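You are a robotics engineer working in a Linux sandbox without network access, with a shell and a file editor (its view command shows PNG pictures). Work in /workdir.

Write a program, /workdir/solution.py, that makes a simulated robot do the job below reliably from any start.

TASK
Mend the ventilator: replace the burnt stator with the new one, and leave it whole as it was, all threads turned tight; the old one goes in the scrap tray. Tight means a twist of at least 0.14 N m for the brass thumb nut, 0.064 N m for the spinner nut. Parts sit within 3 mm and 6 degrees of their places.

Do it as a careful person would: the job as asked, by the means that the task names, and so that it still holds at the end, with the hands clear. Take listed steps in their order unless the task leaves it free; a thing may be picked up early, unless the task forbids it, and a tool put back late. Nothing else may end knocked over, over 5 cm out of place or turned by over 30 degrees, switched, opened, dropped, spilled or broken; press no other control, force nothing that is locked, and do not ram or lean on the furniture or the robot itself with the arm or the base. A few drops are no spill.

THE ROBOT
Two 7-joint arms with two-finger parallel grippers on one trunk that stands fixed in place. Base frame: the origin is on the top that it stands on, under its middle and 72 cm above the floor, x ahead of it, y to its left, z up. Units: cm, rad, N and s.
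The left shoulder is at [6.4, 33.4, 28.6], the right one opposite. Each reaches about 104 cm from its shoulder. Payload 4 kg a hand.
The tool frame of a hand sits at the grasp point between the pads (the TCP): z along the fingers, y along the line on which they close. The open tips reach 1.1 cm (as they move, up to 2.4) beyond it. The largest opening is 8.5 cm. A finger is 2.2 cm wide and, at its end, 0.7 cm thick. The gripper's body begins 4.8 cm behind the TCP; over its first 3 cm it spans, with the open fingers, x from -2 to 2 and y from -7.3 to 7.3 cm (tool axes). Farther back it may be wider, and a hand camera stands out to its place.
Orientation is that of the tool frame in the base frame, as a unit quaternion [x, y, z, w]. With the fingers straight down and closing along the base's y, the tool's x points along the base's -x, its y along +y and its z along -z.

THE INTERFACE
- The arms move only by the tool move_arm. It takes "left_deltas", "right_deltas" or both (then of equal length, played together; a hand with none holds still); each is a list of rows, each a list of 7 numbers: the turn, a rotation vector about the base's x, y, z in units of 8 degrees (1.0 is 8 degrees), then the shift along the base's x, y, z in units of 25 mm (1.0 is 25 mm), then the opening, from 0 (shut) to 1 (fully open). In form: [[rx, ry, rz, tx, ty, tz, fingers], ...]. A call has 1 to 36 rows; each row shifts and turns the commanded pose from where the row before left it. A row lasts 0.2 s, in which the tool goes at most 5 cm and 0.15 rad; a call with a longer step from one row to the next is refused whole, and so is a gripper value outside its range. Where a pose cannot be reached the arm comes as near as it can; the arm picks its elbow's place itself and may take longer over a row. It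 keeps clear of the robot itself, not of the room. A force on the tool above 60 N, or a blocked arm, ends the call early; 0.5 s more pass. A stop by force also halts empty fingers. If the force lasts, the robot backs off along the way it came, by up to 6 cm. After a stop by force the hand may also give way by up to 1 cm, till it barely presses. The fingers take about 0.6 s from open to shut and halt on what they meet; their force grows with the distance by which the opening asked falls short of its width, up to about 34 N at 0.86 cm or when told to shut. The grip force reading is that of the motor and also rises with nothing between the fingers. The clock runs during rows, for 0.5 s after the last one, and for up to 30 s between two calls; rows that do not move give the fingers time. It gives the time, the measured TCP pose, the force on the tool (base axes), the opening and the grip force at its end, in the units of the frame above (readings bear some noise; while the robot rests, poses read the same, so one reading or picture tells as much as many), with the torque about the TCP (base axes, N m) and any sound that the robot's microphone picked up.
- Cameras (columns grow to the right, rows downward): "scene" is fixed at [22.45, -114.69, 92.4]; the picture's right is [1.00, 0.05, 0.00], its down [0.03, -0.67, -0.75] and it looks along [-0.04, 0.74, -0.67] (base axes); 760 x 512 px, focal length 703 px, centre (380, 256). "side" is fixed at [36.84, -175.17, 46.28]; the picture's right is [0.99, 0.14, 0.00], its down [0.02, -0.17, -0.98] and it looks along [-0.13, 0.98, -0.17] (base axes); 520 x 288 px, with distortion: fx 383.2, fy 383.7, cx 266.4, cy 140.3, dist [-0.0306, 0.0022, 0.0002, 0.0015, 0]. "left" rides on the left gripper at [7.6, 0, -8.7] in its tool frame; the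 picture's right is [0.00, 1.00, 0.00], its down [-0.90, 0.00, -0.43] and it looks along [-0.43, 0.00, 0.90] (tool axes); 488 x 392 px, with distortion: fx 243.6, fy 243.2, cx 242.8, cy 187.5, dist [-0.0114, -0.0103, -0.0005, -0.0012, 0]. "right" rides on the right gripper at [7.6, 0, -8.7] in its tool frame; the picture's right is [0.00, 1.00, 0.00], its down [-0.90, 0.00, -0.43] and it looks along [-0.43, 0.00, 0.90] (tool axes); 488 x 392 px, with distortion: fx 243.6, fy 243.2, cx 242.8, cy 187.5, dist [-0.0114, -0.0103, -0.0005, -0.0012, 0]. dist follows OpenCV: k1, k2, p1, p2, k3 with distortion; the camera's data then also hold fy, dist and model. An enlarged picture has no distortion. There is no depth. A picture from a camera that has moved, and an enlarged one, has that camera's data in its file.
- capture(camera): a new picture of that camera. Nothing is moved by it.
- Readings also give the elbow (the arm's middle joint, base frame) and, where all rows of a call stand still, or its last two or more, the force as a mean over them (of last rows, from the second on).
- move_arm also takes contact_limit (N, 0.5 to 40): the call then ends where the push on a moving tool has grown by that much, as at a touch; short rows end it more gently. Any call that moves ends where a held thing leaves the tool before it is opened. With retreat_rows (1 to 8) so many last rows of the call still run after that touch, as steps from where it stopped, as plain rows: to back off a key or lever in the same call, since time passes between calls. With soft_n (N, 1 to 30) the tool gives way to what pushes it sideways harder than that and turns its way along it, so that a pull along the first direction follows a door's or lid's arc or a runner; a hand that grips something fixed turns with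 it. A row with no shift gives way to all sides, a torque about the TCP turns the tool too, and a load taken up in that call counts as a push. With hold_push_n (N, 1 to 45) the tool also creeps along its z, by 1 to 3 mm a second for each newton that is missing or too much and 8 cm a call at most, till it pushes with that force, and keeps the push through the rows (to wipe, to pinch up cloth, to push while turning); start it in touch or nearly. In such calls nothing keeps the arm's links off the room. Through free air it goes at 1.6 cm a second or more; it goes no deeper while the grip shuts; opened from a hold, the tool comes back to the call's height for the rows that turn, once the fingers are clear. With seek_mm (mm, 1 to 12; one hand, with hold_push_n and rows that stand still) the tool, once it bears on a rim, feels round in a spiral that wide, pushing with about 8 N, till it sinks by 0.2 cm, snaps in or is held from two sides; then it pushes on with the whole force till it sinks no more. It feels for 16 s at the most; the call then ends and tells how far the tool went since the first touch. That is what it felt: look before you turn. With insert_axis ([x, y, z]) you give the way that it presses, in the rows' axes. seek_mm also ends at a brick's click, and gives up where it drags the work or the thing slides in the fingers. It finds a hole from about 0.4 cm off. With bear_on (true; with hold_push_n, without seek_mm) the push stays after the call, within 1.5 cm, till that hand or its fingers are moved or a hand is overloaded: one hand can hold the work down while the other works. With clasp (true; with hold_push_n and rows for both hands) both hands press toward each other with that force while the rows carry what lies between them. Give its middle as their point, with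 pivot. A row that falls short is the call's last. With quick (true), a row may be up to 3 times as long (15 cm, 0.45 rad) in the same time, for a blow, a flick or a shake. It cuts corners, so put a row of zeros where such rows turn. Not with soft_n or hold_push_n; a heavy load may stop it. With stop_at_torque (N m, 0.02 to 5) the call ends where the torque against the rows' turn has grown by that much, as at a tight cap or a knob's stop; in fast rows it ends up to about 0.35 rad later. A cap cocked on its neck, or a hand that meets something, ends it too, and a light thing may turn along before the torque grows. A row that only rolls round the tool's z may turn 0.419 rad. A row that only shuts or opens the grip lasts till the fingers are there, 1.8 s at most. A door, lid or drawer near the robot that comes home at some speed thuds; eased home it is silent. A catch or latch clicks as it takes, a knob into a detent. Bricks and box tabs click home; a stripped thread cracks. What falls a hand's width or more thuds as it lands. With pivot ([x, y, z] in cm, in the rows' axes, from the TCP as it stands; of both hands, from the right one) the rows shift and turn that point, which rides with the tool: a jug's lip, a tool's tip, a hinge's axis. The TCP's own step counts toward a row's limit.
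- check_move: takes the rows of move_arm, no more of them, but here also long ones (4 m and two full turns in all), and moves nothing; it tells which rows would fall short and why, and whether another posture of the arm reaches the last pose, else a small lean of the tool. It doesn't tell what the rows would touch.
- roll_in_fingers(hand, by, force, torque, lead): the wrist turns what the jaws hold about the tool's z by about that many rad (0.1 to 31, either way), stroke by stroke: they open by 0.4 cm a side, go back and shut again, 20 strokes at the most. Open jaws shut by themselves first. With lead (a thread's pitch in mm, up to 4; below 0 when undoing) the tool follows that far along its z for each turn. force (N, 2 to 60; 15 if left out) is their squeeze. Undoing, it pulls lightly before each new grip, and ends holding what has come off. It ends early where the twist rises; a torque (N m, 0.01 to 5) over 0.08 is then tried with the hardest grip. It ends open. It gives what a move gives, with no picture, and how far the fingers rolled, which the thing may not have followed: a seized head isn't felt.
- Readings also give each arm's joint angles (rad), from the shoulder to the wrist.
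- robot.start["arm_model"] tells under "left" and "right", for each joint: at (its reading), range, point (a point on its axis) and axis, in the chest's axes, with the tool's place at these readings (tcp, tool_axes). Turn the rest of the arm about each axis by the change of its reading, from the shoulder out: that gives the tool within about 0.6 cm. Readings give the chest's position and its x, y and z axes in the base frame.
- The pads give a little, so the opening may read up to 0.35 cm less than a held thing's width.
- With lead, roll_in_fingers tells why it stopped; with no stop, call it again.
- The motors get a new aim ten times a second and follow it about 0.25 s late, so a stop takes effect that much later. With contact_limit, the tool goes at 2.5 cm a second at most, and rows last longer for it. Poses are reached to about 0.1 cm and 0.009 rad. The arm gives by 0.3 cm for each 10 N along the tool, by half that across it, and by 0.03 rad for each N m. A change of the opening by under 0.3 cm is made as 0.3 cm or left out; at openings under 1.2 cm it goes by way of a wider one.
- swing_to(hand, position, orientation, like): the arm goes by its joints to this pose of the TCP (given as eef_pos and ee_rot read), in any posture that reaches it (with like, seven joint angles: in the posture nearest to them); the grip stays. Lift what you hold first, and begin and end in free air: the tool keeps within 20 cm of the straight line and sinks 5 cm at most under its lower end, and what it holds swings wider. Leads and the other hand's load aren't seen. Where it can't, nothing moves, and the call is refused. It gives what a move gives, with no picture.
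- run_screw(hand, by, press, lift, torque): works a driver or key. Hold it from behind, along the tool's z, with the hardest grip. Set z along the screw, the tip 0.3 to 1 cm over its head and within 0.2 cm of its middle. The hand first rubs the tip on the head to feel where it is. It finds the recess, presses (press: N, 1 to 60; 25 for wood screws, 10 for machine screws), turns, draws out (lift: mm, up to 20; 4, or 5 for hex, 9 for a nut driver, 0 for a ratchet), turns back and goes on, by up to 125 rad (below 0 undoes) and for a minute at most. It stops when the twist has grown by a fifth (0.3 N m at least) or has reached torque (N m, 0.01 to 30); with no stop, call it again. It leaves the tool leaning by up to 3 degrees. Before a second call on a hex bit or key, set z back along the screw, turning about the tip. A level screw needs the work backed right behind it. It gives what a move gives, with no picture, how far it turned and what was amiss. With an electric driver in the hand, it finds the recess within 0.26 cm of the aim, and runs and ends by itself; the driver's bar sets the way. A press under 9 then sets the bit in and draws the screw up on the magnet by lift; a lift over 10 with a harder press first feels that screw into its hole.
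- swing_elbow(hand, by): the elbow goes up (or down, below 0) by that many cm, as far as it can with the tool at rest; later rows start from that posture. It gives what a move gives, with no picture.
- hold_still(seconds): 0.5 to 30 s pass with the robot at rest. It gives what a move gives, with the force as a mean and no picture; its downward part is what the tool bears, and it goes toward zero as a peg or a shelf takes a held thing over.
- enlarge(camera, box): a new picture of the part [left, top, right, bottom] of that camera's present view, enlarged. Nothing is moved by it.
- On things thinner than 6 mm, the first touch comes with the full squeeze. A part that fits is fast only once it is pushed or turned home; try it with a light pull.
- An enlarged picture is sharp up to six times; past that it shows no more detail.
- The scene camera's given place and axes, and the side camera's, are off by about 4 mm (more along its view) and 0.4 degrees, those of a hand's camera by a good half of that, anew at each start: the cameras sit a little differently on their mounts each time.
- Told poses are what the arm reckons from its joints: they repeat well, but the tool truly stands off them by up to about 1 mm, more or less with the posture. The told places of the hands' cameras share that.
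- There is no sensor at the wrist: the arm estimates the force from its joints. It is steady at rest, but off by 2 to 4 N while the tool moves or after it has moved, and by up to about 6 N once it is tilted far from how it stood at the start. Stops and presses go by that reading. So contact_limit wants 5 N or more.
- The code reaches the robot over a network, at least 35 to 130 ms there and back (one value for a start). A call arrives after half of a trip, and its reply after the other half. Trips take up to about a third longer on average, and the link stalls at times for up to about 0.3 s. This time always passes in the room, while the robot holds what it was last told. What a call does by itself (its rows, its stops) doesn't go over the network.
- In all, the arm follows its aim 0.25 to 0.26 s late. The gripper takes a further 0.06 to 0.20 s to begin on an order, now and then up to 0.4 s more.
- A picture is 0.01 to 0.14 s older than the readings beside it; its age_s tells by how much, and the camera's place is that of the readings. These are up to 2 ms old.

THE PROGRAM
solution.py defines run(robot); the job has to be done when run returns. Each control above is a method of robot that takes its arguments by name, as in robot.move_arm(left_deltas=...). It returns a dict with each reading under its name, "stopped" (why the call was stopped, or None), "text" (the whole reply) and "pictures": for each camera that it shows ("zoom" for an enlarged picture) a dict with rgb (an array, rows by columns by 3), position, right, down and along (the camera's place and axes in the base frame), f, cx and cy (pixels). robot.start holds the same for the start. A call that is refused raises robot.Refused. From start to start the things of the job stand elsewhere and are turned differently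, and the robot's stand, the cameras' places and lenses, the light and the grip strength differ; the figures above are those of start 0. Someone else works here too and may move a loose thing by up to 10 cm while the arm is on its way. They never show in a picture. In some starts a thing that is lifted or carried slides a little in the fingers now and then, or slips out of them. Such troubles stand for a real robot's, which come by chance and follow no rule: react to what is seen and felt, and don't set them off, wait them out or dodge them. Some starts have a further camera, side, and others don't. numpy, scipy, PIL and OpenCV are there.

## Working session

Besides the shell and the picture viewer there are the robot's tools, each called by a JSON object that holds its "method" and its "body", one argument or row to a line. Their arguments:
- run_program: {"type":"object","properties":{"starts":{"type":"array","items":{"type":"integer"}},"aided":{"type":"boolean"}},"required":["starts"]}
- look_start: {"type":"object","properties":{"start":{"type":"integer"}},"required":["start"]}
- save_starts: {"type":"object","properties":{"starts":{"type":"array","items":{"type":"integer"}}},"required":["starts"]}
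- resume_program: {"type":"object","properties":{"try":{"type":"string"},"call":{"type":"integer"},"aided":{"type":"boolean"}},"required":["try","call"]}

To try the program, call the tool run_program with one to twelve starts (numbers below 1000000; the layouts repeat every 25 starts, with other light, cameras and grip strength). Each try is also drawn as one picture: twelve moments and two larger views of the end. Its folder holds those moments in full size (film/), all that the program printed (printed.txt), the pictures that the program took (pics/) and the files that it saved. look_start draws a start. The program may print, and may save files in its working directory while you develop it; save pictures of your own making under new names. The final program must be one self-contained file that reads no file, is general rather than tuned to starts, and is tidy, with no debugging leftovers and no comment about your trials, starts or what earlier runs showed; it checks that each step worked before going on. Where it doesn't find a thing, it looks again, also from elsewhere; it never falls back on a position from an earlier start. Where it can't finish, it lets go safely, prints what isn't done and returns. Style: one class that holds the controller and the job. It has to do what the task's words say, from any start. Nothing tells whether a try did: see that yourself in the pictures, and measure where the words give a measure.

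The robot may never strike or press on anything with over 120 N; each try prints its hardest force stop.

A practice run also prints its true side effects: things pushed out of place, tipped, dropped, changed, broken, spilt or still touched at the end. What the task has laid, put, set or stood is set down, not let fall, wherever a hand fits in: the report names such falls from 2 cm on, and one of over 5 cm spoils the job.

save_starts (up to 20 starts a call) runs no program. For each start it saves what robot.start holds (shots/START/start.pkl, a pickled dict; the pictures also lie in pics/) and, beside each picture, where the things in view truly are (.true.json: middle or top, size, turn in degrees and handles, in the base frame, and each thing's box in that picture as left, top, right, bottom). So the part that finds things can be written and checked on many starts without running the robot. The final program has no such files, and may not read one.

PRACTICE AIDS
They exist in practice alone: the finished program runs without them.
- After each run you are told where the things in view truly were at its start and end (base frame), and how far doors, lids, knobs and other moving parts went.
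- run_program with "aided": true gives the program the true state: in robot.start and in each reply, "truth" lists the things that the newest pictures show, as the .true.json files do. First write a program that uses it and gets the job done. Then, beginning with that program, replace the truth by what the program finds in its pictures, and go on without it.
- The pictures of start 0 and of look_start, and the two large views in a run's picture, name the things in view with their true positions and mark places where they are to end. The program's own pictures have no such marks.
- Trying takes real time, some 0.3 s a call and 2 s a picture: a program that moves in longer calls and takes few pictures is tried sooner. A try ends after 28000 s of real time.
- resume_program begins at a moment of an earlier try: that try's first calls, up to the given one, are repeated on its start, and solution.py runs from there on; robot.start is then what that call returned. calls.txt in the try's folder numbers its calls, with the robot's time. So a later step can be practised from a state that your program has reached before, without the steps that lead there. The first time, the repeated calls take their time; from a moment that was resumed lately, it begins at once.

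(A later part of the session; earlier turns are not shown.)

{"method": "run_program", "body": {
  "starts": [28,25,27,29,31,32,33,44],
  "aided": true
}}

```text
start 28: the program ran to its end; ended at 1179 s after 710 calls; force stops 0; side effects: none; picture: runs/023_start28/film.png
truly, at the start (base frame, cm): rear motor shell middle [19.2, 25.0, 5.0], turned 90.0 degrees; new stator middle [1.8, 12.5, 2.2], turned 166.0 degrees; cage rotor middle [19.2, 25.0, 7.6], turned 90.0 degrees; front motor shell middle [19.2, 25.0, 7.0], turned 90.0 degrees; fan impeller middle [19.6, 25.5, 12.1], turned 90.0 degrees; dust collar middle [19.2, 25.0, 9.5], turned 90.0 degrees; brass thumb nut middle [22.2, 22.0, 8.3], turned 90.0 degrees; brass thumb nut middle [16.3, 27.9, 8.3], turned 90.0 degrees; spinner nut middle [19.2, 25.0, 15.0], turned 90.0 degrees; burnt stator middle [19.2, 25.0, 4.3], turned 90.0 degrees; scrap tray top [20.7, 54.0, 0.4], turned -90.0 degrees; scrap tray middle [20.7, 54.0, 1.3], turned 90.0 degrees
truly, at the end (base frame, cm): rear motor shell middle [19.2, 24.9, 5.0], turned 90.0 degrees; new stator middle [1.8, 12.5, 2.2], turned 166.0 degrees; cage rotor middle [19.2, 24.9, 7.6], turned 131.0 degrees; front motor shell middle [19.2, 24.9, 7.0], turned 90.0 degrees; fan impeller middle [27.1, 4.1, 1.7], turned 115.0 degrees; dust collar middle [18.1, 14.0, 0.7], turned 89.0 degrees; brass thumb nut middle [22.2, 22.0, 8.9], turned -82.0 degrees; brass thumb nut middle [16.3, 27.9, 8.3], turned 90.0 degrees; spinner nut middle [13.4, 9.6, 1.2], turned 31.0 degrees; burnt stator middle [19.2, 24.9, 4.3], turned 90.0 degrees; scrap tray top [20.7, 54.0, 0.4], turned -90.0 degrees; salvaged wire skein middle [-26.8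, -32.0, 0.8], turned 90.0 degrees; scrap tray middle [20.7, 54.0, 1.3], turned 90.0 degrees
0.0] err [4.98, 5.25, -7.4]  tilt 0  rec 73
[464 770s]    try first nut False 0.2 [31.2, 25.64, 0.0] err [9.0, 3.64, -8.0]  tilt 0  rec 75
[466 771s]    try first nut False 0.17 [20.57, 30.88, 2.3] err [4.27, 2.98, -5.1]  tilt 0  rec 76
[476 790s] swing right
[491 812s]    try first nut False 0.24 [18.59, 25.36, 2.3] err [2.29, -2.54, -5.1]  tilt 0  rec 79
[520 863s]    try first nut False 0.16 [-22.07, 84.86, 0.0] err [-38.37, 56.96, -7.4]  tilt 0  rec 83
[552 927s] swing left
[578 972s]    try first nut False 0.12 [-1.1, 69.42, 0.0] err [-17.4, 41.52, -7.4]  tilt 0  rec 91
[609 1011s] swing left
[681 1131s] swing left
[710 1179s] FAILED RuntimeError('the first nut is nowhere to be seen')
~~~~~~^^^^^^
  File "solution.py", line 388, in check_hold
    raise self.Slipped(held.name)
<run_path>.Mender.Slipped: first nut

During handling of the above exception, another exception occurred:

Traceback (most recent call last):
  File "solution.py", line 1604, in practise
    try: getattr(m,job)(); tap.say('DONE')
         ~~~~~~~~~~~~~~^^
  File "solution.py", line 1647, in mend
    super().mend(); s.robot.say('JOB DONE')
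    ~~~~~~~~~~~~^^
  File "solution.py", line 1638, in mend
    super().mend(); s.robot.capture(camera='scene'); s.robot.say([brief(t) for t in s.robot.truth])
    ~~~~~~~~~~~~^^
  File "solution.py", line 1505, in mend
    self.undo(name)
    ~~~~~~~~~^^^^^^
  File "solution.py", line 1378, in undo
    return self.park(name)
           ~~~~~~~~~^^^^^^
  File "solution.py", line 1435, in park
    self.attempts(name, step)
    ~~~~~~~~~~~~~^^^^^^^^^^^^
  File "solution.py", line 1419, in attempts
    self.recover(name)
    ~~~~~~~~~~~~^^^^^^
  File "solution.py", line 1636, in recover
    s.robot.capture(camera='scene'); s.robot.say('SLIP',name,[brief(t) for t in s.robot.truth]); return super().recover(name)
                                                                                                        ~~~~~~~~~~~~~~~^^^^^^
  File "solution.py", line 1597, in wrapper
    s.robot.say(_n,*map(fmt,a)); r=_f(s,*a,**k)
                                   ~~^^^^^^^^^^
  File "solution.py", line 1019, in recover
    self.search(name)
    ~~~~~~~~~~~^^^^^^
  File "solution.py", line 1597, in wrapper
    s.robot.say(_n,*map(fmt,a)); r=_f(s,*a,**k)
                                   ~~^^^^^^^^^^
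  File "solution.py", line 1003, in search
    raise RuntimeError("the %s is nowhere to be seen" % name)
RuntimeError: the first nut is nowhere to be seen

start 25: the program ran to its end; ended at 1493 s after 816 calls; force stops 0; side effects: none; picture: runs/023_start25/film.png
truly, at the start (base frame, cm): rear motor shell middle [19.2, -25.0, 5.0], turned 90.0 degrees; new stator middle [6.7, -45.2, 2.2], turned 171.0 degrees; front motor shell middle [19.2, -25.0, 7.0], turned 90.0 degrees; fan impeller middle [19.6, -24.5, 12.1], turned 90.0 degrees; dust collar middle [19.2, -25.0, 9.5], turned 90.0 degrees; brass thumb nut middle [22.1, -27.9, 8.3], turned 90.0 degrees; brass thumb nut middle [16.3, -22.1, 8.3], turned 90.0 degrees; spinner nut middle [19.2, -25.0, 15.0], turned 90.0 degrees; burnt stator middle [19.2, -25.0, 4.3], turned 90.0 degrees; scrap tray top [20.7, 4.0, 0.4], turned -90.0 degrees
truly, at the end (base frame, cm): rear motor shell middle [19.2, -25.0, 5.0], turned 90.0 degrees; new stator middle [19.2, -25.0, 4.3], turned -90.0 degrees; cage rotor middle [19.2, -25.1, 7.6], turned 120.0 degrees; front motor shell middle [19.2, -25.1, 7.0], turned 89.0 degrees; fan impeller middle [19.3, -24.5, 12.1], turned 114.0 degrees; dust collar middle [19.2, -25.1, 9.5], turned 90.0 degrees; brass thumb nut middle [22.1, -28.0, 8.3], turned -99.0 degrees; brass thumb nut middle [16.2, -22.1, 8.3], turned -120.0 degrees; spinner nut middle [19.2, -25.1, 15.0], turned -88.0 degrees; burnt stator middle [20.9, 4.0, 2.6], turned 89.0 degrees; scrap tray top [20.7, 4.0, 0.4], turned -90.0 degrees
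1, 0.05]) 28.8 ['rear moto [19.2, -25.0, 5.0] y90 t0', 'cage roto [19.2, -25.0, 7.6] y124 t0']
[652 1243s] take impeller left 0 377.71
[662 1251s]    inspect impeller True 0.68 [0.07, -19.01, 0.0] err [0.08, 0.13, 0.0] -0.4 tilt 0  rec 76
[670 1261s] insert left 358.78
[678 1270s]    held impeller True 0.52 moved [-0.0, 0.07, -0.0] tilt 0.3 err [0.03, 0.05, 0.12] -0.2 tilt 0 rec 77
[688 1282s]    inspect impeller True 0.69 [19.19, -24.99, 10.4] err [0.01, 0.05, 0.0] -0.3 tilt 0 built rec 79
[693 1286s]    seat spinner 0.69 ('err', [-0.0, 0.0]) -0.1 ['rear moto [19.2, -25.0, 5.0] y90 t0', 'cage roto [19.2, -25.0, 7.6] y124 t0']
[693 1286s] take spinner left 0 329.83
[697 1289s]    inspect spinner True 0.44 [15.12, -8.55, 0.0] err [0.02, 0.05, 0.0]  tilt 0  rec 81
[705 1299s] insert left 329.94
[711 1305s]    held spinner True 0.37 moved [0.02, 0.08, 0.0] tilt 0.3 err [-0.02, 0.04, 0.01]  tilt 0 rec 82
[723 1317s]    inspect spinner True 0.43 [19.17, -25.01, 14.04] err [-0.03, 0.09, -0.06]  tilt 0 built rec 84
[729 1320s]    inspect spinner True 0.42 [19.2, -25.01, 14.04] err [-0.0, 0.09, -0.06]  tilt 0 built rec 86
[735 1327s] bar_blades ('spinner', 336, 0, 120)
[739 1336s] tighten ('spinner', 336, 0, 120)
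[739 1336s] wind ('spinner', 336, 0, 120) -2.5 0.4
[749 1408s] comes_off ('spinner', 336, 0, 120)
[754 1415s]     comes_off -> False
[768 1436s] ['rear moto [19.2, -25.1, 5.0] y90 t0', 'new stato [19.2, -25.0, 4.3] y-90 t0', 'cage roto [19.2, -25.1, 7.6] y83 t0', 'front mot [19.2, -25.1, 7.0] y89 t0', 'fan impel [19.4, -24.5, 12.1] y104 t0', 'dust coll [19.2, -25.1, 9.5] y90 t0', 'brass thu [22.1, -28.0, 8.3] y-99 t0', 'brass thu [16.2, -22.1, 8.3] y-120 t0', 'spinner n [19.2, -25.1, 15.0] y-124 t0', 'burnt sta [20.9, 4.0, 2.6] y89 t0', 'scrap tra [20.7, 4.0, 0.4] y-90 tNone']
[768 1436s] JOB DONE
[776 1445s]    inspect spinner True 0.4 [19.17, -25.0, 13.8] err [-0.03, 0.1, 0.0]  tilt 0 built rec 88
[779 1450s] bar_blades ('spinner', 336, 0, 120)
[786 1461s] key -40 [83.0, 103.0, -124.0] [0.16, 0.02, 0.07]
[789 1463s] key -32 [91.0, 111.0, -116.0] [0.32, -0.07, 0.14] [0.9, -1.8, -2.0]
[792 1465s] key -24 [99.0, 118.0, -108.0] [0.24, -0.15, 0.09] [0.9, -1.7, -1.9]
[795 1467s] key -16 [107.0, 123.0, -100.0] [0.4, -0.18, -0.07] [0.9, -1.8, -1.9]
[798 1469s] key -8 [115.0, 123.0, -92.0] [0.35, -0.23, -0.01] [0.8, -1.7, -1.9]
[801 1471s] key 0 [123.0, 123.0, -84.0] [0.32, -0.17, 0.0] [0.8, -1.9, -2.0]
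[809 1483s] key end [120.0, 114.0, -88.0]
[816 1493s] DONE

start 27: the program ran to its end; ended at 1538 s after 908 calls; force stops 0; side effects: none; picture: runs/023_start27/film.png
truly, at the start (base frame, cm): rear motor shell middle [19.2, -15.0, 5.0], turned 90.0 degrees; new stator middle [17.6, -30.2, 2.2], turned -14.0 degrees; front motor shell middle [19.2, -15.0, 7.0], turned 90.0 degrees; fan impeller middle [19.6, -14.5, 12.1], turned 90.0 degrees; dust collar middle [19.2, -15.0, 9.5], turned 90.0 degrees; brass thumb nut middle [22.1, -18.0, 8.3], turned 90.0 degrees; brass thumb nut middle [16.2, -12.1, 8.3], turned 90.0 degrees; spinner nut middle [19.2, -15.0, 15.0], turned 90.0 degrees; burnt stator middle [19.2, -15.0, 4.3], turned 90.0 degrees; scrap tray top [20.7, 14.0, 0.4], turned -90.0 degrees
truly, at the end (base frame, cm): rear motor shell middle [19.2, -15.0, 5.0], turned 90.0 degrees; new stator middle [19.1, -15.0, 4.3], turned 0.0 degrees; front motor shell middle [19.2, -15.0, 7.0], turned 90.0 degrees; fan impeller middle [19.1, -14.3, 12.1], turned 132.0 degrees; dust collar middle [19.2, -15.0, 9.5], turned 84.0 degrees; brass thumb nut middle [22.1, -18.0, 8.3], turned -121.0 degrees; brass thumb nut middle [16.2, -12.1, 8.3], turned -158.0 degrees; spinner nut middle [19.2, -15.0, 15.0], turned 63.0 degrees; burnt stator middle [20.6, 14.3, 2.6], turned 91.0 degrees; scrap tray top [20.7, 14.0, 0.4], turned -90.0 degrees
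92s] take impeller left 0 352.31
[746 1303s]    inspect impeller True 0.68 [26.95, 51.37, 0.0] err [0.05, -0.01, 0.0] 0.6 tilt 0  rec 85
[753 1311s] insert left 363.96
[764 1328s]    held impeller True 0.49 moved [0.05, 0.03, 0.0] tilt 0.2 err [-0.05, 0.03, -0.03] 1.0 tilt 0 rec 86
[773 1339s]    inspect impeller True 0.65 [18.99, -14.95, 10.4] err [-0.03, 0.0, 0.0] 0.3 tilt 0 built rec 88
[778 1343s]    seat spinner 0.64 ('err', [-0.13, 0.06]) -0.3 ['rear moto [19.1, -15.0, 5.0] y90 t0', 'cage roto [19.1, -15.0, 7.6] y130 t0']
[778 1343s] take spinner left 0 389.53
[783 1346s]    inspect spinner True 0.39 [24.02, 0.48, 0.0] err [-0.08, -0.02, 0.0]  tilt 0  rec 90
[791 1356s] insert left 389.72
[798 1362s]    held spinner True 0.43 moved [0.04, 0.09, -0.0] tilt 0.1 err [-0.14, 0.02, 0.08]  tilt 0 rec 91
[810 1373s]    inspect spinner True 0.43 [18.99, -14.99, 14.04] err [-0.11, 0.01, -0.06]  tilt 0 built rec 93
[816 1379s]    inspect spinner True 0.44 [19.02, -14.9, 14.04] err [-0.08, 0.1, -0.06]  tilt 0 built rec 95
[819 1384s] bar_blades ('spinner', 288, 0, 120)
[822 1390s] tighten ('spinner', 288, 0, 120)
[822 1390s] wind ('spinner', 288, 0, 120) -2.5 0.4
[830 1452s] comes_off ('spinner', 288, 0, 120)
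[835 1458s]     comes_off -> False
[847 1478s] ['rear moto [19.2, -15.0, 5.0] y90 t0', 'new stato [19.1, -15.0, 4.3] y0 t0', 'cage roto [19.2, -14.9, 7.6] y90 t0', 'front mot [19.1, -14.9, 7.0] y90 t0', 'fan impel [19.3, -14.3, 12.1] y111 t0', 'brass thu [22.1, -17.9, 8.3] y-121 t0', 'brass thu [16.2, -12.0, 8.3] y-157 t0', 'spinner n [19.2, -14.9, 15.0] y15 t0', 'burnt sta [20.6, 14.3, 2.6] y91 t0', 'scrap tra [20.7, 14.0, 0.4] y-90 tNone']
[847 1478s] JOB DONE
[855 1487s]    inspect spinner True 0.45 [19.04, -14.86, 13.8] err [-0.16, 0.04, 0.0]  tilt 0 built rec 97
[861 1495s] bar_blades ('spinner', 288, 0, 120)
[869 1504s] key -40 [None, 111.0, 15.0] [-0.29, 0.27, 0.03]
[873 1506s] key -32 [None, 118.0, 23.0] [-0.22, 0.2, -0.05] [3.6, -0.4, 0.8]
[877 1508s] key -24 [None, 126.0, 31.0] [-0.19, 0.31, 0.06] [3.6, -0.3, 0.7]
[881 1510s] key -16 [None, 134.0, 39.0] [-0.06, -0.08, 0.0] [3.7, -0.3, 0.8]
[885 1512s] key -8 [None, 139.0, 47.0] [-0.3, 0.06, -0.03] [3.7, -0.4, 0.7]
[888 1514s] key 0 [130.0, 140.0, 55.0] [-0.33, -0.04, 0.04] [3.7, -0.3, 0.7]
[891 1516s] key 8 [138.0, 140.0, 63.0] [-0.4, 0.11, -0.04] [3.7, -0.4, 0.5]
[894 1518s] key 16 [146.0, 140.0, 71.0] [-0.22, 0.16, 0.07] [3.6, -0.3, 0.4]
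[903 1529s] key end [None, 132.0, 63.0]
[908 1538s] DONE

start 29: the program ran to its end; ended at 1467 s after 811 calls; force stops 0; side effects: none; picture: runs/023_start29/film.png
truly, at the start (base frame, cm): rear motor shell middle [14.2, -10.0, 5.0], turned 90.0 degrees; new stator middle [-2.8, -12.8, 2.2], turned 62.0 degrees; front motor shell middle [14.2, -10.0, 7.0], turned 90.0 degrees; fan impeller middle [14.6, -9.5, 12.1], turned 90.0 degrees; dust collar middle [14.2, -10.0, 9.5], turned 90.0 degrees; brass thumb nut middle [17.1, -12.9, 8.3], turned 90.0 degrees; brass thumb nut middle [11.3, -7.1, 8.3], turned 90.0 degrees; spinner nut middle [14.2, -10.0, 15.0], turned 90.0 degrees; burnt stator middle [14.2, -10.0, 4.3], turned 90.0 degrees; scrap tray top [15.7, 19.0, 0.4], turned -90.0 degrees
truly, at the end (base frame, cm): rear motor shell middle [14.2, -9.9, 5.0], turned 90.0 degrees; new stator middle [14.1, -10.0, 4.3], turned 90.0 degrees; cage rotor middle [14.2, -10.0, 7.6], turned 131.0 degrees; front motor shell middle [14.2, -10.0, 7.0], turned 90.0 degrees; fan impeller middle [14.2, -9.3, 12.1], turned 125.0 degrees; dust collar middle [14.2, -10.0, 9.5], turned 91.0 degrees; brass thumb nut middle [17.1, -12.9, 8.3], turned -85.0 degrees; brass thumb nut middle [11.2, -7.0, 8.3], turned -118.0 degrees; spinner nut middle [14.2, -10.0, 15.0], turned 3.0 degrees; burnt stator middle [16.1, 19.1, 2.6], turned 89.0 degrees; scrap tray top [15.7, 19.0, 0.4], turned -90.0 degrees
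[658 1245s]    inspect impeller True 0.65 [22.49, -29.66, 0.0] err [0.1, 0.01, 0.0] 0.4 tilt 0  rec 73
[663 1253s] insert left 292.5
[670 1260s]    held impeller True 0.5 moved [0.06, -0.02, -0.0] tilt 0.1 err [0.09, -0.04, 0.06] 0.7 tilt 0 rec 74
[680 1272s]    inspect impeller True 0.6 [14.26, -10.08, 10.4] err [0.16, 0.04, -0.0] 0.3 tilt 0 built rec 76
[684 1274s]    seat spinner 0.64 ('err', [0.04, -0.08]) -0.2 ['rear moto [14.2, -10.0, 5.0] y90 t0', 'cage roto [14.2, -10.1, 7.6] y118 t0']
[684 1274s] take spinner left 0 299.71
[688 1277s]    inspect spinner True 0.38 [21.07, 6.4, 0.0] err [0.07, 0.0, 0.0]  tilt 0  rec 78
[693 1284s] insert left 299.81
[699 1290s]    held spinner True 0.37 moved [-0.07, 0.05, 0.0] tilt 0.2 err [0.0, 0.08, -0.04]  tilt 0 rec 79
[708 1299s]    inspect spinner True 0.37 [14.26, -10.05, 14.04] err [0.06, 0.05, -0.06]  tilt 0 built rec 81
[714 1303s]    inspect spinner True 0.36 [14.26, -10.04, 14.04] err [0.06, 0.06, -0.06]  tilt 0 built rec 83
[719 1309s] bar_blades ('spinner', 282, 0, 120)
[723 1317s] tighten ('spinner', 282, 0, 120)
[723 1317s] wind ('spinner', 282, 0, 120) -2.5 0.4
[731 1379s] comes_off ('spinner', 282, 0, 120)
[736 1385s]     comes_off -> False
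[749 1404s] ['rear moto [14.2, -10.0, 5.0] y91 t0', 'new stato [14.2, -10.0, 4.3] y91 t0', 'cage roto [14.3, -10.0, 7.6] y81 t0', 'front mot [14.3, -10.1, 7.0] y91 t0', 'fan impel [14.5, -9.4, 12.1] y101 t0', 'dust coll [14.2, -10.0, 9.5] y91 t0', 'brass thu [17.2, -12.9, 8.3] y-84 t0', 'brass thu [11.2, -7.1, 8.3] y-117 t0', 'spinner n [14.3, -10.0, 15.0] y-48 t0', 'burnt sta [16.1, 19.1, 2.6] y89 t0', 'scrap tra [15.7, 19.0, 0.4] y-90 tNone']
[749 1404s] JOB DONE
[758 1414s]    inspect spinner True 0.36 [14.34, -9.98, 13.8] err [0.04, 0.02, -0.0]  tilt 0 built rec 85
[764 1421s] bar_blades ('spinner', 282, 0, 120)
[771 1432s] key -40 [81.0, 101.0, -48.0] [0.38, -0.02, -0.03]
[775 1434s] key -32 [None, 109.0, -40.0] [0.36, -0.02, -0.23] [1.0, 1.2, -1.2]
[779 1436s] key -24 [None, 117.0, -32.0] [0.06, 0.02, -0.21] [1.2, 1.2, -1.2]
[783 1438s] key -16 [None, 125.0, -24.0] [0.32, 0.0, -0.12] [1.1, 1.2, -1.0]
[787 1440s] key -8 [None, 131.0, -16.0] [0.07, -0.21, -0.11] [1.1, 1.1, -1.1]
[791 1442s] key 0 [None, 132.0, -8.0] [0.31, -0.01, -0.15] [1.3, 1.0, -1.4]
[794 1444s] key 8 [129.0, 132.0, 0.0] [0.37, 0.03, -0.19] [1.2, 1.2, -1.3]
[797 1446s] key 16 [137.0, 132.0, 8.0] [0.38, 0.01, -0.2] [1.1, 1.2, -1.2]
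[805 1459s] key end [131.0, 125.0, 3.0]
[811 1467s] DONE

start 31: the program ran to its end; ended at 1511 s after 830 calls; force stops 0; side effects: none; picture: runs/023_start31/film.png
truly, at the start (base frame, cm): rear motor shell middle [19.2, 25.0, 5.0], turned 90.0 degrees; new stator middle [17.4, 8.5, 2.2], turned 115.0 degrees; cage rotor middle [19.2, 25.0, 7.6], turned 90.0 degrees; front motor shell middle [19.2, 25.0, 7.0], turned 90.0 degrees; fan impeller middle [19.6, 25.5, 12.1], turned 90.0 degrees; dust collar middle [19.2, 25.0, 9.5], turned 90.0 degrees; brass thumb nut middle [22.2, 22.0, 8.3], turned 90.0 degrees; brass thumb nut middle [16.3, 27.9, 8.3], turned 90.0 degrees; spinner nut middle [19.2, 25.0, 15.0], turned 90.0 degrees; burnt stator middle [19.2, 25.0, 4.3], turned 90.0 degrees; scrap tray top [20.7, 54.0, 0.4], turned -90.0 degrees
truly, at the end (base frame, cm): rear motor shell middle [19.2, 25.0, 5.0], turned 90.0 degrees; new stator middle [19.1, 24.9, 4.3], turned 90.0 degrees; cage rotor middle [19.2, 25.0, 7.6], turned 145.0 degrees; front motor shell middle [19.2, 25.0, 7.0], turned 91.0 degrees; fan impeller middle [19.1, 25.6, 12.1], turned 135.0 degrees; brass thumb nut middle [22.1, 22.0, 8.3], turned -145.0 degrees; spinner nut middle [19.2, 25.0, 15.0], turned -128.0 degrees; burnt stator middle [20.7, 54.0, 2.6], turned 89.0 degrees; scrap tray top [20.7, 54.0, 0.4], turned -90.0 degrees; scrap tray middle [20.7, 54.0, 1.3], turned 90.0 degrees
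ect impeller True 0.67 [24.04, -11.52, 0.0] err [0.11, 0.01, 0.0] 0.6 tilt 0  rec 73
[670 1273s] insert right 366.58
[678 1281s]    held impeller True 0.52 moved [-0.01, -0.05, 0.0] tilt 0.4 err [0.06, 0.04, 0.0] 0.6 tilt 0 rec 74
[690 1295s]    inspect impeller True 0.63 [19.23, 24.92, 10.4] err [0.08, -0.03, 0.0] 0.3 tilt 0 built rec 76
[696 1300s]    seat spinner 0.65 ('err', [0.02, -0.01]) 0.1 ['rear moto [19.2, 24.9, 5.0] y90 t0', 'cage roto [19.2, 24.9, 7.6] y130 t0']
[696 1300s] take spinner right 0 -29.83
[702 1305s]    inspect spinner True 0.39 [28.61, 10.95, 0.0] err [0.01, -0.05, 0.0]  tilt 0  rec 78
[708 1313s] insert right 330.09
[717 1321s]    held spinner True 0.41 moved [-0.03, -0.03, 0.0] tilt 0.3 err [-0.09, 0.03, 0.03]  tilt 0 rec 79
[729 1332s]    inspect spinner True 0.38 [19.2, 24.95, 14.04] err [0.0, -0.05, -0.06]  tilt 0 built rec 81
[736 1338s]    inspect spinner True 0.38 [19.24, 24.89, 14.04] err [0.04, -0.11, -0.06]  tilt 0 built rec 83
[739 1342s] bar_blades ('spinner', 30, 0, 120)
[742 1350s] tighten ('spinner', 30, 0, 120)
[742 1350s] wind ('spinner', 30, 0, 120) -2.5 0.4
[752 1420s] comes_off ('spinner', 30, 0, 120)
[757 1426s]     comes_off -> False
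[771 1446s] ['rear moto [19.2, 24.9, 5.0] y90 t0', 'new stato [19.1, 24.9, 4.3] y90 t0', 'cage roto [19.1, 25.0, 7.6] y93 t0', 'front mot [19.2, 24.9, 7.0] y91 t0', 'fan impel [19.3, 25.6, 12.1] y114 t0', 'dust coll [19.2, 24.9, 9.5] y88 t0', 'brass thu [22.1, 22.0, 8.3] y-145 t0', 'spinner n [19.1, 25.0, 15.0] y-180 t0', 'burnt sta [20.7, 54.0, 2.6] y89 t0', 'scrap tra [20.7, 54.0, 0.4] y-90 tNone', 'scrap tra [20.7, 54.0, 1.3] y90 t0']
[771 1446s] JOB DONE
[779 1457s]    inspect spinner True 0.39 [19.14, 24.87, 13.8] err [0.04, -0.13, 0.0]  tilt 0 built rec 85
[785 1464s] bar_blades ('spinner', 30, 0, 120)
[793 1476s] key -40 [93.0, 114.0, -180.0] [0.02, 0.01, 0.15]
[796 1478s] key -32 [101.0, 121.0, -172.0] [-0.12, -0.08, 0.08] [2.4, -0.2, -1.3]
[799 1480s] key -24 [109.0, 129.0, -164.0] [-0.4, -0.27, 0.14] [2.4, -0.2, -1.4]
[802 1482s] key -16 [117.0, 137.0, -156.0] [-0.13, 0.12, 0.19] [2.4, -0.2, -1.4]
[805 1484s] key -8 [125.0, 144.0, -148.0] [-0.16, 0.09, 0.27] [2.3, -0.3, -1.4]
[808 1486s] key 0 [133.0, 144.0, -140.0] [-0.18, -0.07, 0.15] [2.3, -0.2, -1.3]
[811 1488s] key 8 [141.0, 145.0, -132.0] [0.06, 0.15, 0.12] [2.3, -0.3, -1.4]
[814 1490s] key 16 [149.0, 145.0, -124.0] [-0.06, 0.07, 0.19] [2.2, -0.2, -1.3]
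[823 1502s] key end [145.0, 135.0, -128.0]
[830 1511s] DONE

start 32: the program ran to its end; ended at 1692 s after 1029 calls; force stops 0; side effects: none; picture: runs/023_start32/film.png
truly, at the start (base frame, cm): rear motor shell middle [14.2, -10.0, 5.0], turned 90.0 degrees; new stator middle [2.8, -21.0, 2.2], turned 103.0 degrees; front motor shell middle [14.2, -10.0, 7.0], turned 90.0 degrees; fan impeller middle [14.6, -9.5, 12.1], turned 90.0 degrees; brass thumb nut middle [17.1, -13.0, 8.3], turned 90.0 degrees; brass thumb nut middle [11.2, -7.1, 8.3], turned 90.0 degrees; spinner nut middle [14.2, -10.0, 15.0], turned 90.0 degrees; burnt stator middle [14.2, -10.0, 4.3], turned 90.0 degrees; scrap tray top [15.7, 19.0, 0.4], turned -90.0 degrees
truly, at the end (base frame, cm): rear motor shell middle [14.2, -10.0, 5.0], turned 90.0 degrees; new stator middle [14.2, -10.0, 4.3], turned 90.0 degrees; cage rotor middle [14.2, -10.0, 7.6], turned 127.0 degrees; front motor shell middle [14.2, -10.0, 7.0], turned 90.0 degrees; fan impeller middle [14.2, -9.4, 12.1], turned 123.0 degrees; dust collar middle [14.2, -10.0, 9.5], turned 65.0 degrees; brass thumb nut middle [17.1, -12.9, 8.3], turned -123.0 degrees; brass thumb nut middle [11.2, -7.1, 8.3], turned 2.0 degrees; spinner nut middle [14.2, -10.0, 15.0], turned -66.0 degrees; burnt stator middle [15.8, 19.1, 2.6], turned 89.0 degrees; scrap tray top [15.7, 19.0, 0.4], turned -90.0 degrees
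.0, 7.6] y117 t0']
[870 1468s] take impeller left 0 280.24
[876 1472s]    inspect impeller True 0.69 [22.45, -29.58, 0.0] err [0.08, -0.02, 0.0] 0.3 tilt 0  rec 108
[881 1479s] insert left 291.27
[887 1485s]    held impeller True 0.49 moved [0.04, -0.01, 0.0] tilt 0.2 err [0.02, -0.05, -0.03] 0.1 tilt 0 rec 109
[896 1496s]    inspect impeller True 0.66 [14.21, -10.0, 10.4] err [0.02, 0.02, 0.0] -0.0 tilt 0 built rec 111
[900 1498s]    seat spinner 0.67 ('err', [0.02, -0.02]) -0.3 ['rear moto [14.2, -10.0, 5.0] y90 t0', 'cage roto [14.1, -10.0, 7.6] y117 t0']
[900 1498s] take spinner left 0 299.61
[904 1502s]    inspect spinner True 0.44 [-3.06, -11.55, 0.0] err [0.04, 0.05, 0.0]  tilt 0  rec 113
[912 1511s] insert left 659.69
[918 1516s]    held spinner True 0.4 moved [0.03, 0.05, 0.0] tilt 0.1 err [0.06, 0.05, -0.02]  tilt 0 rec 114
[928 1525s]    inspect spinner True 0.42 [14.16, -10.0, 14.04] err [0.06, 0.0, -0.06]  tilt 0 built rec 116
[934 1529s]    inspect spinner True 0.43 [14.19, -9.98, 14.04] err [0.09, 0.02, -0.06]  tilt 0 built rec 118
[937 1534s] bar_blades ('spinner', 282, 0, 120)
[941 1541s] tighten ('spinner', 282, 0, 120)
[941 1541s] wind ('spinner', 282, 0, 120) -2.5 0.4
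[949 1602s] comes_off ('spinner', 282, 0, 120)
[954 1608s]     comes_off -> False
[968 1628s] swing left
[970 1631s] ['rear moto [14.2, -10.0, 5.0] y90 t0', 'new stato [14.2, -10.0, 4.3] y90 t0', 'cage roto [14.2, -10.0, 7.6] y83 t0', 'front mot [14.1, -10.0, 7.0] y89 t0', 'fan impel [14.4, -9.4, 12.1] y103 t0', 'brass thu [17.1, -12.9, 8.3] y-123 t0', 'brass thu [11.2, -7.1, 8.3] y2 t0', 'spinner n [14.2, -10.0, 15.0] y-110 t0', 'burnt sta [15.8, 19.1, 2.6] y89 t0', 'scrap tra [15.7, 19.0, 0.4] y-90 tNone']
[970 1631s] JOB DONE
[982 1643s]    inspect spinner True 0.45 [14.21, -9.92, 13.8] err [0.01, 0.08, 0.0]  tilt 0 built rec 120
[985 1648s] bar_blades ('spinner', 282, 0, 120)
[992 1659s] key -40 [83.0, 103.0, -110.0] [0.13, -0.19, -0.09]
[996 1661s] key -32 [None, 111.0, -102.0] [-0.26, -0.35, -0.16] [-0.7, 2.0, -0.3]
[1000 1663s] key -24 [None, 119.0, -94.0] [0.16, -0.45, -0.15] [-0.7, 2.1, -0.5]
[1004 1665s] key -16 [None, 127.0, -86.0] [-0.11, -0.3, -0.2] [-0.6, 2.1, -0.3]
[1008 1667s] key -8 [None, 131.0, -77.0] [0.11, -0.23, -0.16] [-0.6, 1.9, -0.4]
[1012 1669s] key 0 [None, 131.0, -70.0] [0.09, -0.42, -0.04] [-0.6, 2.1, -0.4]
[1015 1671s] key 8 [131.0, 131.0, -62.0] [0.1, -0.42, 0.03] [-0.6, 2.0, -0.7]
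[1023 1682s] key end [127.0, 123.0, -66.0]
[1029 1692s] DONE

start 33: the program ran to its end; ended at 1483 s after 836 calls; force stops 0; side effects: none; picture: runs/023_start33/film.png
truly, at the start (base frame, cm): rear motor shell middle [14.2, -10.0, 5.0], turned 90.0 degrees; new stator middle [18.9, -30.2, 2.2], turned 135.0 degrees; front motor shell middle [14.2, -10.0, 7.0], turned 90.0 degrees; fan impeller middle [14.6, -9.5, 12.1], turned 90.0 degrees; dust collar middle [14.2, -10.0, 9.5], turned 90.0 degrees; brass thumb nut middle [17.1, -12.9, 8.3], turned 90.0 degrees; brass thumb nut middle [11.3, -7.1, 8.3], turned 90.0 degrees; spinner nut middle [14.2, -10.0, 15.0], turned 90.0 degrees; burnt stator middle [14.2, -10.0, 4.3], turned 90.0 degrees; scrap tray top [15.7, 19.0, 0.4], turned -90.0 degrees
truly, at the end (base frame, cm): rear motor shell middle [14.2, -10.0, 5.0], turned 90.0 degrees; new stator middle [14.2, -10.0, 4.3], turned 90.0 degrees; cage rotor middle [14.2, -10.0, 7.6], turned 134.0 degrees; front motor shell middle [14.2, -10.0, 7.0], turned 90.0 degrees; fan impeller middle [14.2, -9.3, 12.1], turned 125.0 degrees; dust collar middle [14.2, -10.0, 9.5], turned 91.0 degrees; brass thumb nut middle [17.2, -12.9, 8.3], turned -75.0 degrees; brass thumb nut middle [11.3, -7.0, 8.3], turned -123.0 degrees; spinner nut middle [14.2, -10.0, 15.0], turned -14.0 degrees; burnt stator middle [15.6, 19.0, 2.6], turned 90.0 degrees; scrap tray top [15.7, 19.0, 0.4], turned -90.0 degrees
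mpeller True 0.71 [21.12, 56.13, 0.0] err [0.04, -0.01, 0.0] 0.0 tilt 0  rec 74
[679 1250s] insert left 51.86
[688 1264s]    held impeller True 0.47 moved [-0.04, -0.04, 0.0] tilt 0.2 err [-0.07, 0.01, 0.03] -0.0 tilt 0 rec 75
[698 1275s]    inspect impeller True 0.69 [14.1, -10.12, 10.4] err [-0.1, -0.0, 0.0] -0.2 tilt 0 built rec 77
[703 1281s]    seat spinner 0.67 ('err', [-0.1, -0.11]) -0.0 ['rear moto [14.2, -10.0, 5.0] y90 t0', 'cage roto [14.2, -10.0, 7.6] y117 t0']
[703 1281s] take spinner left 0 299.8
[708 1285s]    inspect spinner True 0.41 [20.91, 6.36, 0.0] err [-0.09, -0.04, 0.0]  tilt 0  rec 79
[715 1293s] insert left 299.98
[722 1300s]    held spinner True 0.44 moved [0.02, -0.0, 0.47] tilt 0.2 err [-0.08, -0.01, 0.06]  tilt 0 rec 80
[734 1312s]    inspect spinner True 0.38 [14.06, -10.13, 14.04] err [-0.14, -0.03, -0.06]  tilt 0 built rec 82
[740 1316s]    inspect spinner True 0.39 [14.1, -10.11, 14.04] err [-0.1, -0.01, -0.06]  tilt 0 built rec 84
[745 1322s] bar_blades ('spinner', 282, 0, 120)
[748 1328s] tighten ('spinner', 282, 0, 120)
[748 1328s] wind ('spinner', 282, 0, 120) -2.5 0.4
[758 1397s] comes_off ('spinner', 282, 0, 120)
[763 1404s]     comes_off -> False
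[777 1424s] ['rear moto [14.2, -10.0, 5.0] y90 t0', 'new stato [14.2, -10.1, 4.3] y90 t0', 'cage roto [14.2, -10.0, 7.6] y84 t0', 'front mot [14.2, -10.0, 7.0] y90 t0', 'fan impel [14.5, -9.4, 12.1] y103 t0', 'dust coll [14.2, -10.0, 9.5] y90 t0', 'brass thu [17.2, -13.0, 8.3] y-76 t0', 'brass thu [11.3, -7.0, 8.3] y-123 t0', 'spinner n [14.2, -10.0, 15.0] y-64 t0', 'burnt sta [15.6, 19.0, 2.6] y90 t0', 'scrap tra [15.7, 19.0, 0.4] y-90 tNone']
[777 1424s] JOB DONE
[786 1433s]    inspect spinner True 0.39 [14.08, -10.06, 13.8] err [-0.12, -0.06, 0.0]  tilt 0 built rec 86
[789 1437s] bar_blades ('spinner', 282, 0, 120)
[796 1448s] key -40 [84.0, 102.0, -64.0] [-0.11, -0.21, 0.05]
[800 1450s] key -32 [None, 110.0, -56.0] [-0.11, -0.5, 0.01] [1.7, -0.8, 0.8]
[804 1452s] key -24 [None, 118.0, -48.0] [-0.1, -0.34, 0.03] [1.7, -0.9, 0.8]
[808 1454s] key -16 [None, 126.0, -40.0] [-0.34, -0.24, -0.03] [1.8, -0.9, 0.8]
[812 1456s] key -8 [None, 132.0, -32.0] [-0.18, -0.35, 0.02] [1.7, -0.9, 0.8]
[816 1458s] key 0 [None, 133.0, -24.0] [-0.31, -0.18, 0.12] [1.7, -0.9, 0.8]
[819 1460s] key 8 [132.0, 134.0, -16.0] [-0.16, -0.35, -0.09] [1.7, -0.9, 0.8]
[822 1462s] key 16 [140.0, 134.0, -8.0] [-0.24, -0.14, 0.03] [1.7, -0.9, 0.6]
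[830 1473s] key end [134.0, 125.0, -14.0]
[836 1483s] DONE

start 44: the program ran to its end; ended at 1592 s after 845 calls; force stops 0; side effects: none; picture: runs/023_start44/film.png
truly, at the start (base frame, cm): rear motor shell middle [19.2, 25.0, 5.0], turned 90.0 degrees; new stator middle [0.5, 16.2, 2.2], turned -58.0 degrees; front motor shell middle [19.2, 25.0, 7.0], turned 90.0 degrees; fan impeller middle [19.6, 25.5, 12.1], turned 90.0 degrees; dust collar middle [19.2, 25.0, 9.5], turned 90.0 degrees; brass thumb nut middle [22.2, 22.0, 8.3], turned 90.0 degrees; brass thumb nut middle [16.3, 27.9, 8.3], turned 90.0 degrees; spinner nut middle [19.2, 25.0, 15.0], turned 90.0 degrees; burnt stator middle [19.2, 25.0, 4.3], turned 90.0 degrees; scrap tray top [20.7, 54.0, 0.4], turned -90.0 degrees; scrap tray middle [20.7, 54.0, 1.3], turned 90.0 degrees
truly, at the end (base frame, cm): rear motor shell middle [19.2, 25.0, 5.0], turned 90.0 degrees; new stator middle [19.1, 25.0, 4.3], turned 0.0 degrees; cage rotor middle [19.2, 25.0, 7.6], turned 144.0 degrees; front motor shell middle [19.2, 25.0, 7.0], turned 90.0 degrees; fan impeller middle [19.1, 25.6, 12.1], turned 136.0 degrees; brass thumb nut middle [22.1, 22.0, 8.3], turned -108.0 degrees; brass thumb nut middle [16.2, 27.9, 8.3], turned 174.0 degrees; spinner nut middle [19.2, 25.0, 15.0], turned 43.0 degrees; burnt stator middle [20.6, 54.0, 2.6], turned 90.0 degrees; scrap tray top [20.7, 54.0, 0.4], turned -90.0 degrees; scrap tray middle [20.7, 54.0, 1.3], turned 90.0 degrees
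 0.71 [25.51, -1.0, 0.0] err [0.08, 0.13, 0.0] 0.5 tilt 0  rec 76
[691 1347s] insert right 366.12
[700 1357s]    held impeller True 0.51 moved [-0.02, -0.02, 0.0] tilt 0.2 err [0.05, 0.16, 0.05] 0.9 tilt 0 rec 77
[709 1369s]    inspect impeller True 0.69 [19.16, 25.14, 10.4] err [0.01, 0.09, 0.0] 0.6 tilt 0 built rec 79
[715 1375s]    seat spinner 0.66 ('err', [0.01, 0.15]) -0.0 ['rear moto [19.2, 25.0, 5.0] y90 t0', 'cage roto [19.1, 25.0, 7.6] y131 t0']
[715 1375s] take spinner right 0 -59.76
[724 1383s]    inspect spinner True 0.48 [-6.04, 26.19, 0.0] err [-0.04, 0.19, 0.0]  tilt 0  rec 81
[730 1391s] insert right 299.99
[738 1399s]    held spinner True 0.37 moved [-0.0, -0.05, -0.0] tilt 0.3 err [0.02, 0.19, -0.07]  tilt 0 rec 82
[747 1409s]    inspect spinner True 0.42 [19.2, 25.16, 14.04] err [-0.0, 0.16, -0.06]  tilt 0 built rec 84
[754 1416s]    inspect spinner True 0.44 [19.15, 25.12, 14.04] err [-0.05, 0.12, -0.06]  tilt 0 built rec 86
[758 1421s] bar_blades ('spinner', 24, 0, 120)
[761 1429s] tighten ('spinner', 24, 0, 120)
[761 1429s] wind ('spinner', 24, 0, 120) -2.5 0.4
[771 1499s] comes_off ('spinner', 24, 0, 120)
[776 1506s]     comes_off -> False
[790 1526s] ['rear moto [19.2, 25.0, 5.0] y90 t0', 'new stato [19.1, 25.1, 4.3] y0 t0', 'cage roto [19.2, 25.0, 7.6] y91 t0', 'front mot [19.1, 25.0, 7.0] y90 t0', 'fan impel [19.3, 25.6, 12.1] y112 t0', 'dust coll [19.1, 25.0, 9.5] y88 t0', 'brass thu [22.1, 22.0, 8.3] y-109 t0', 'brass thu [16.2, 28.0, 8.3] y174 t0', 'spinner n [19.2, 25.0, 15.0] y-9 t0', 'burnt sta [20.6, 54.0, 2.6] y90 t0', 'scrap tra [20.7, 54.0, 0.4] y-90 tNone', 'scrap tra [20.7, 54.0, 1.3] y90 t0']
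[790 1526s] JOB DONE
[798 1537s]    inspect spinner True 0.42 [19.1, 25.11, 13.8] err [-0.1, 0.11, 0.0]  tilt 0 built rec 88
[802 1543s] bar_blades ('spinner', 24, 0, 120)
[809 1555s] key -40 [91.0, 111.0, -9.0] [0.39, -0.43, -0.25]
[812 1557s] key -32 [99.0, 119.0, -1.0] [0.39, -0.21, -0.21] [-1.1, -0.3, 3.3]
[815 1559s] key -24 [107.0, 127.0, 7.0] [0.28, -0.23, -0.21] [-1.0, -0.2, 3.6]
[818 1561s] key -16 [115.0, 135.0, 15.0] [0.41, -0.11, -0.2] [-1.0, -0.5, 3.4]
[821 1563s] key -8 [123.0, 139.0, 23.0] [0.43, -0.07, -0.11] [-1.1, -0.4, 3.4]
[824 1565s] key 0 [131.0, 140.0, 31.0] [0.22, -0.04, -0.1] [-1.0, -0.4, 3.4]
[827 1567s] key 8 [139.0, 140.0, 39.0] [0.4, -0.06, -0.12] [-1.0, -0.3, 3.4]
[830 1569s] key 16 [147.0, 140.0, 47.0] [0.26, -0.21, -0.12] [-1.2, -0.4, 3.5]
[838 1582s] key end [144.0, 136.0, 43.0]
[845 1592s] DONE
```

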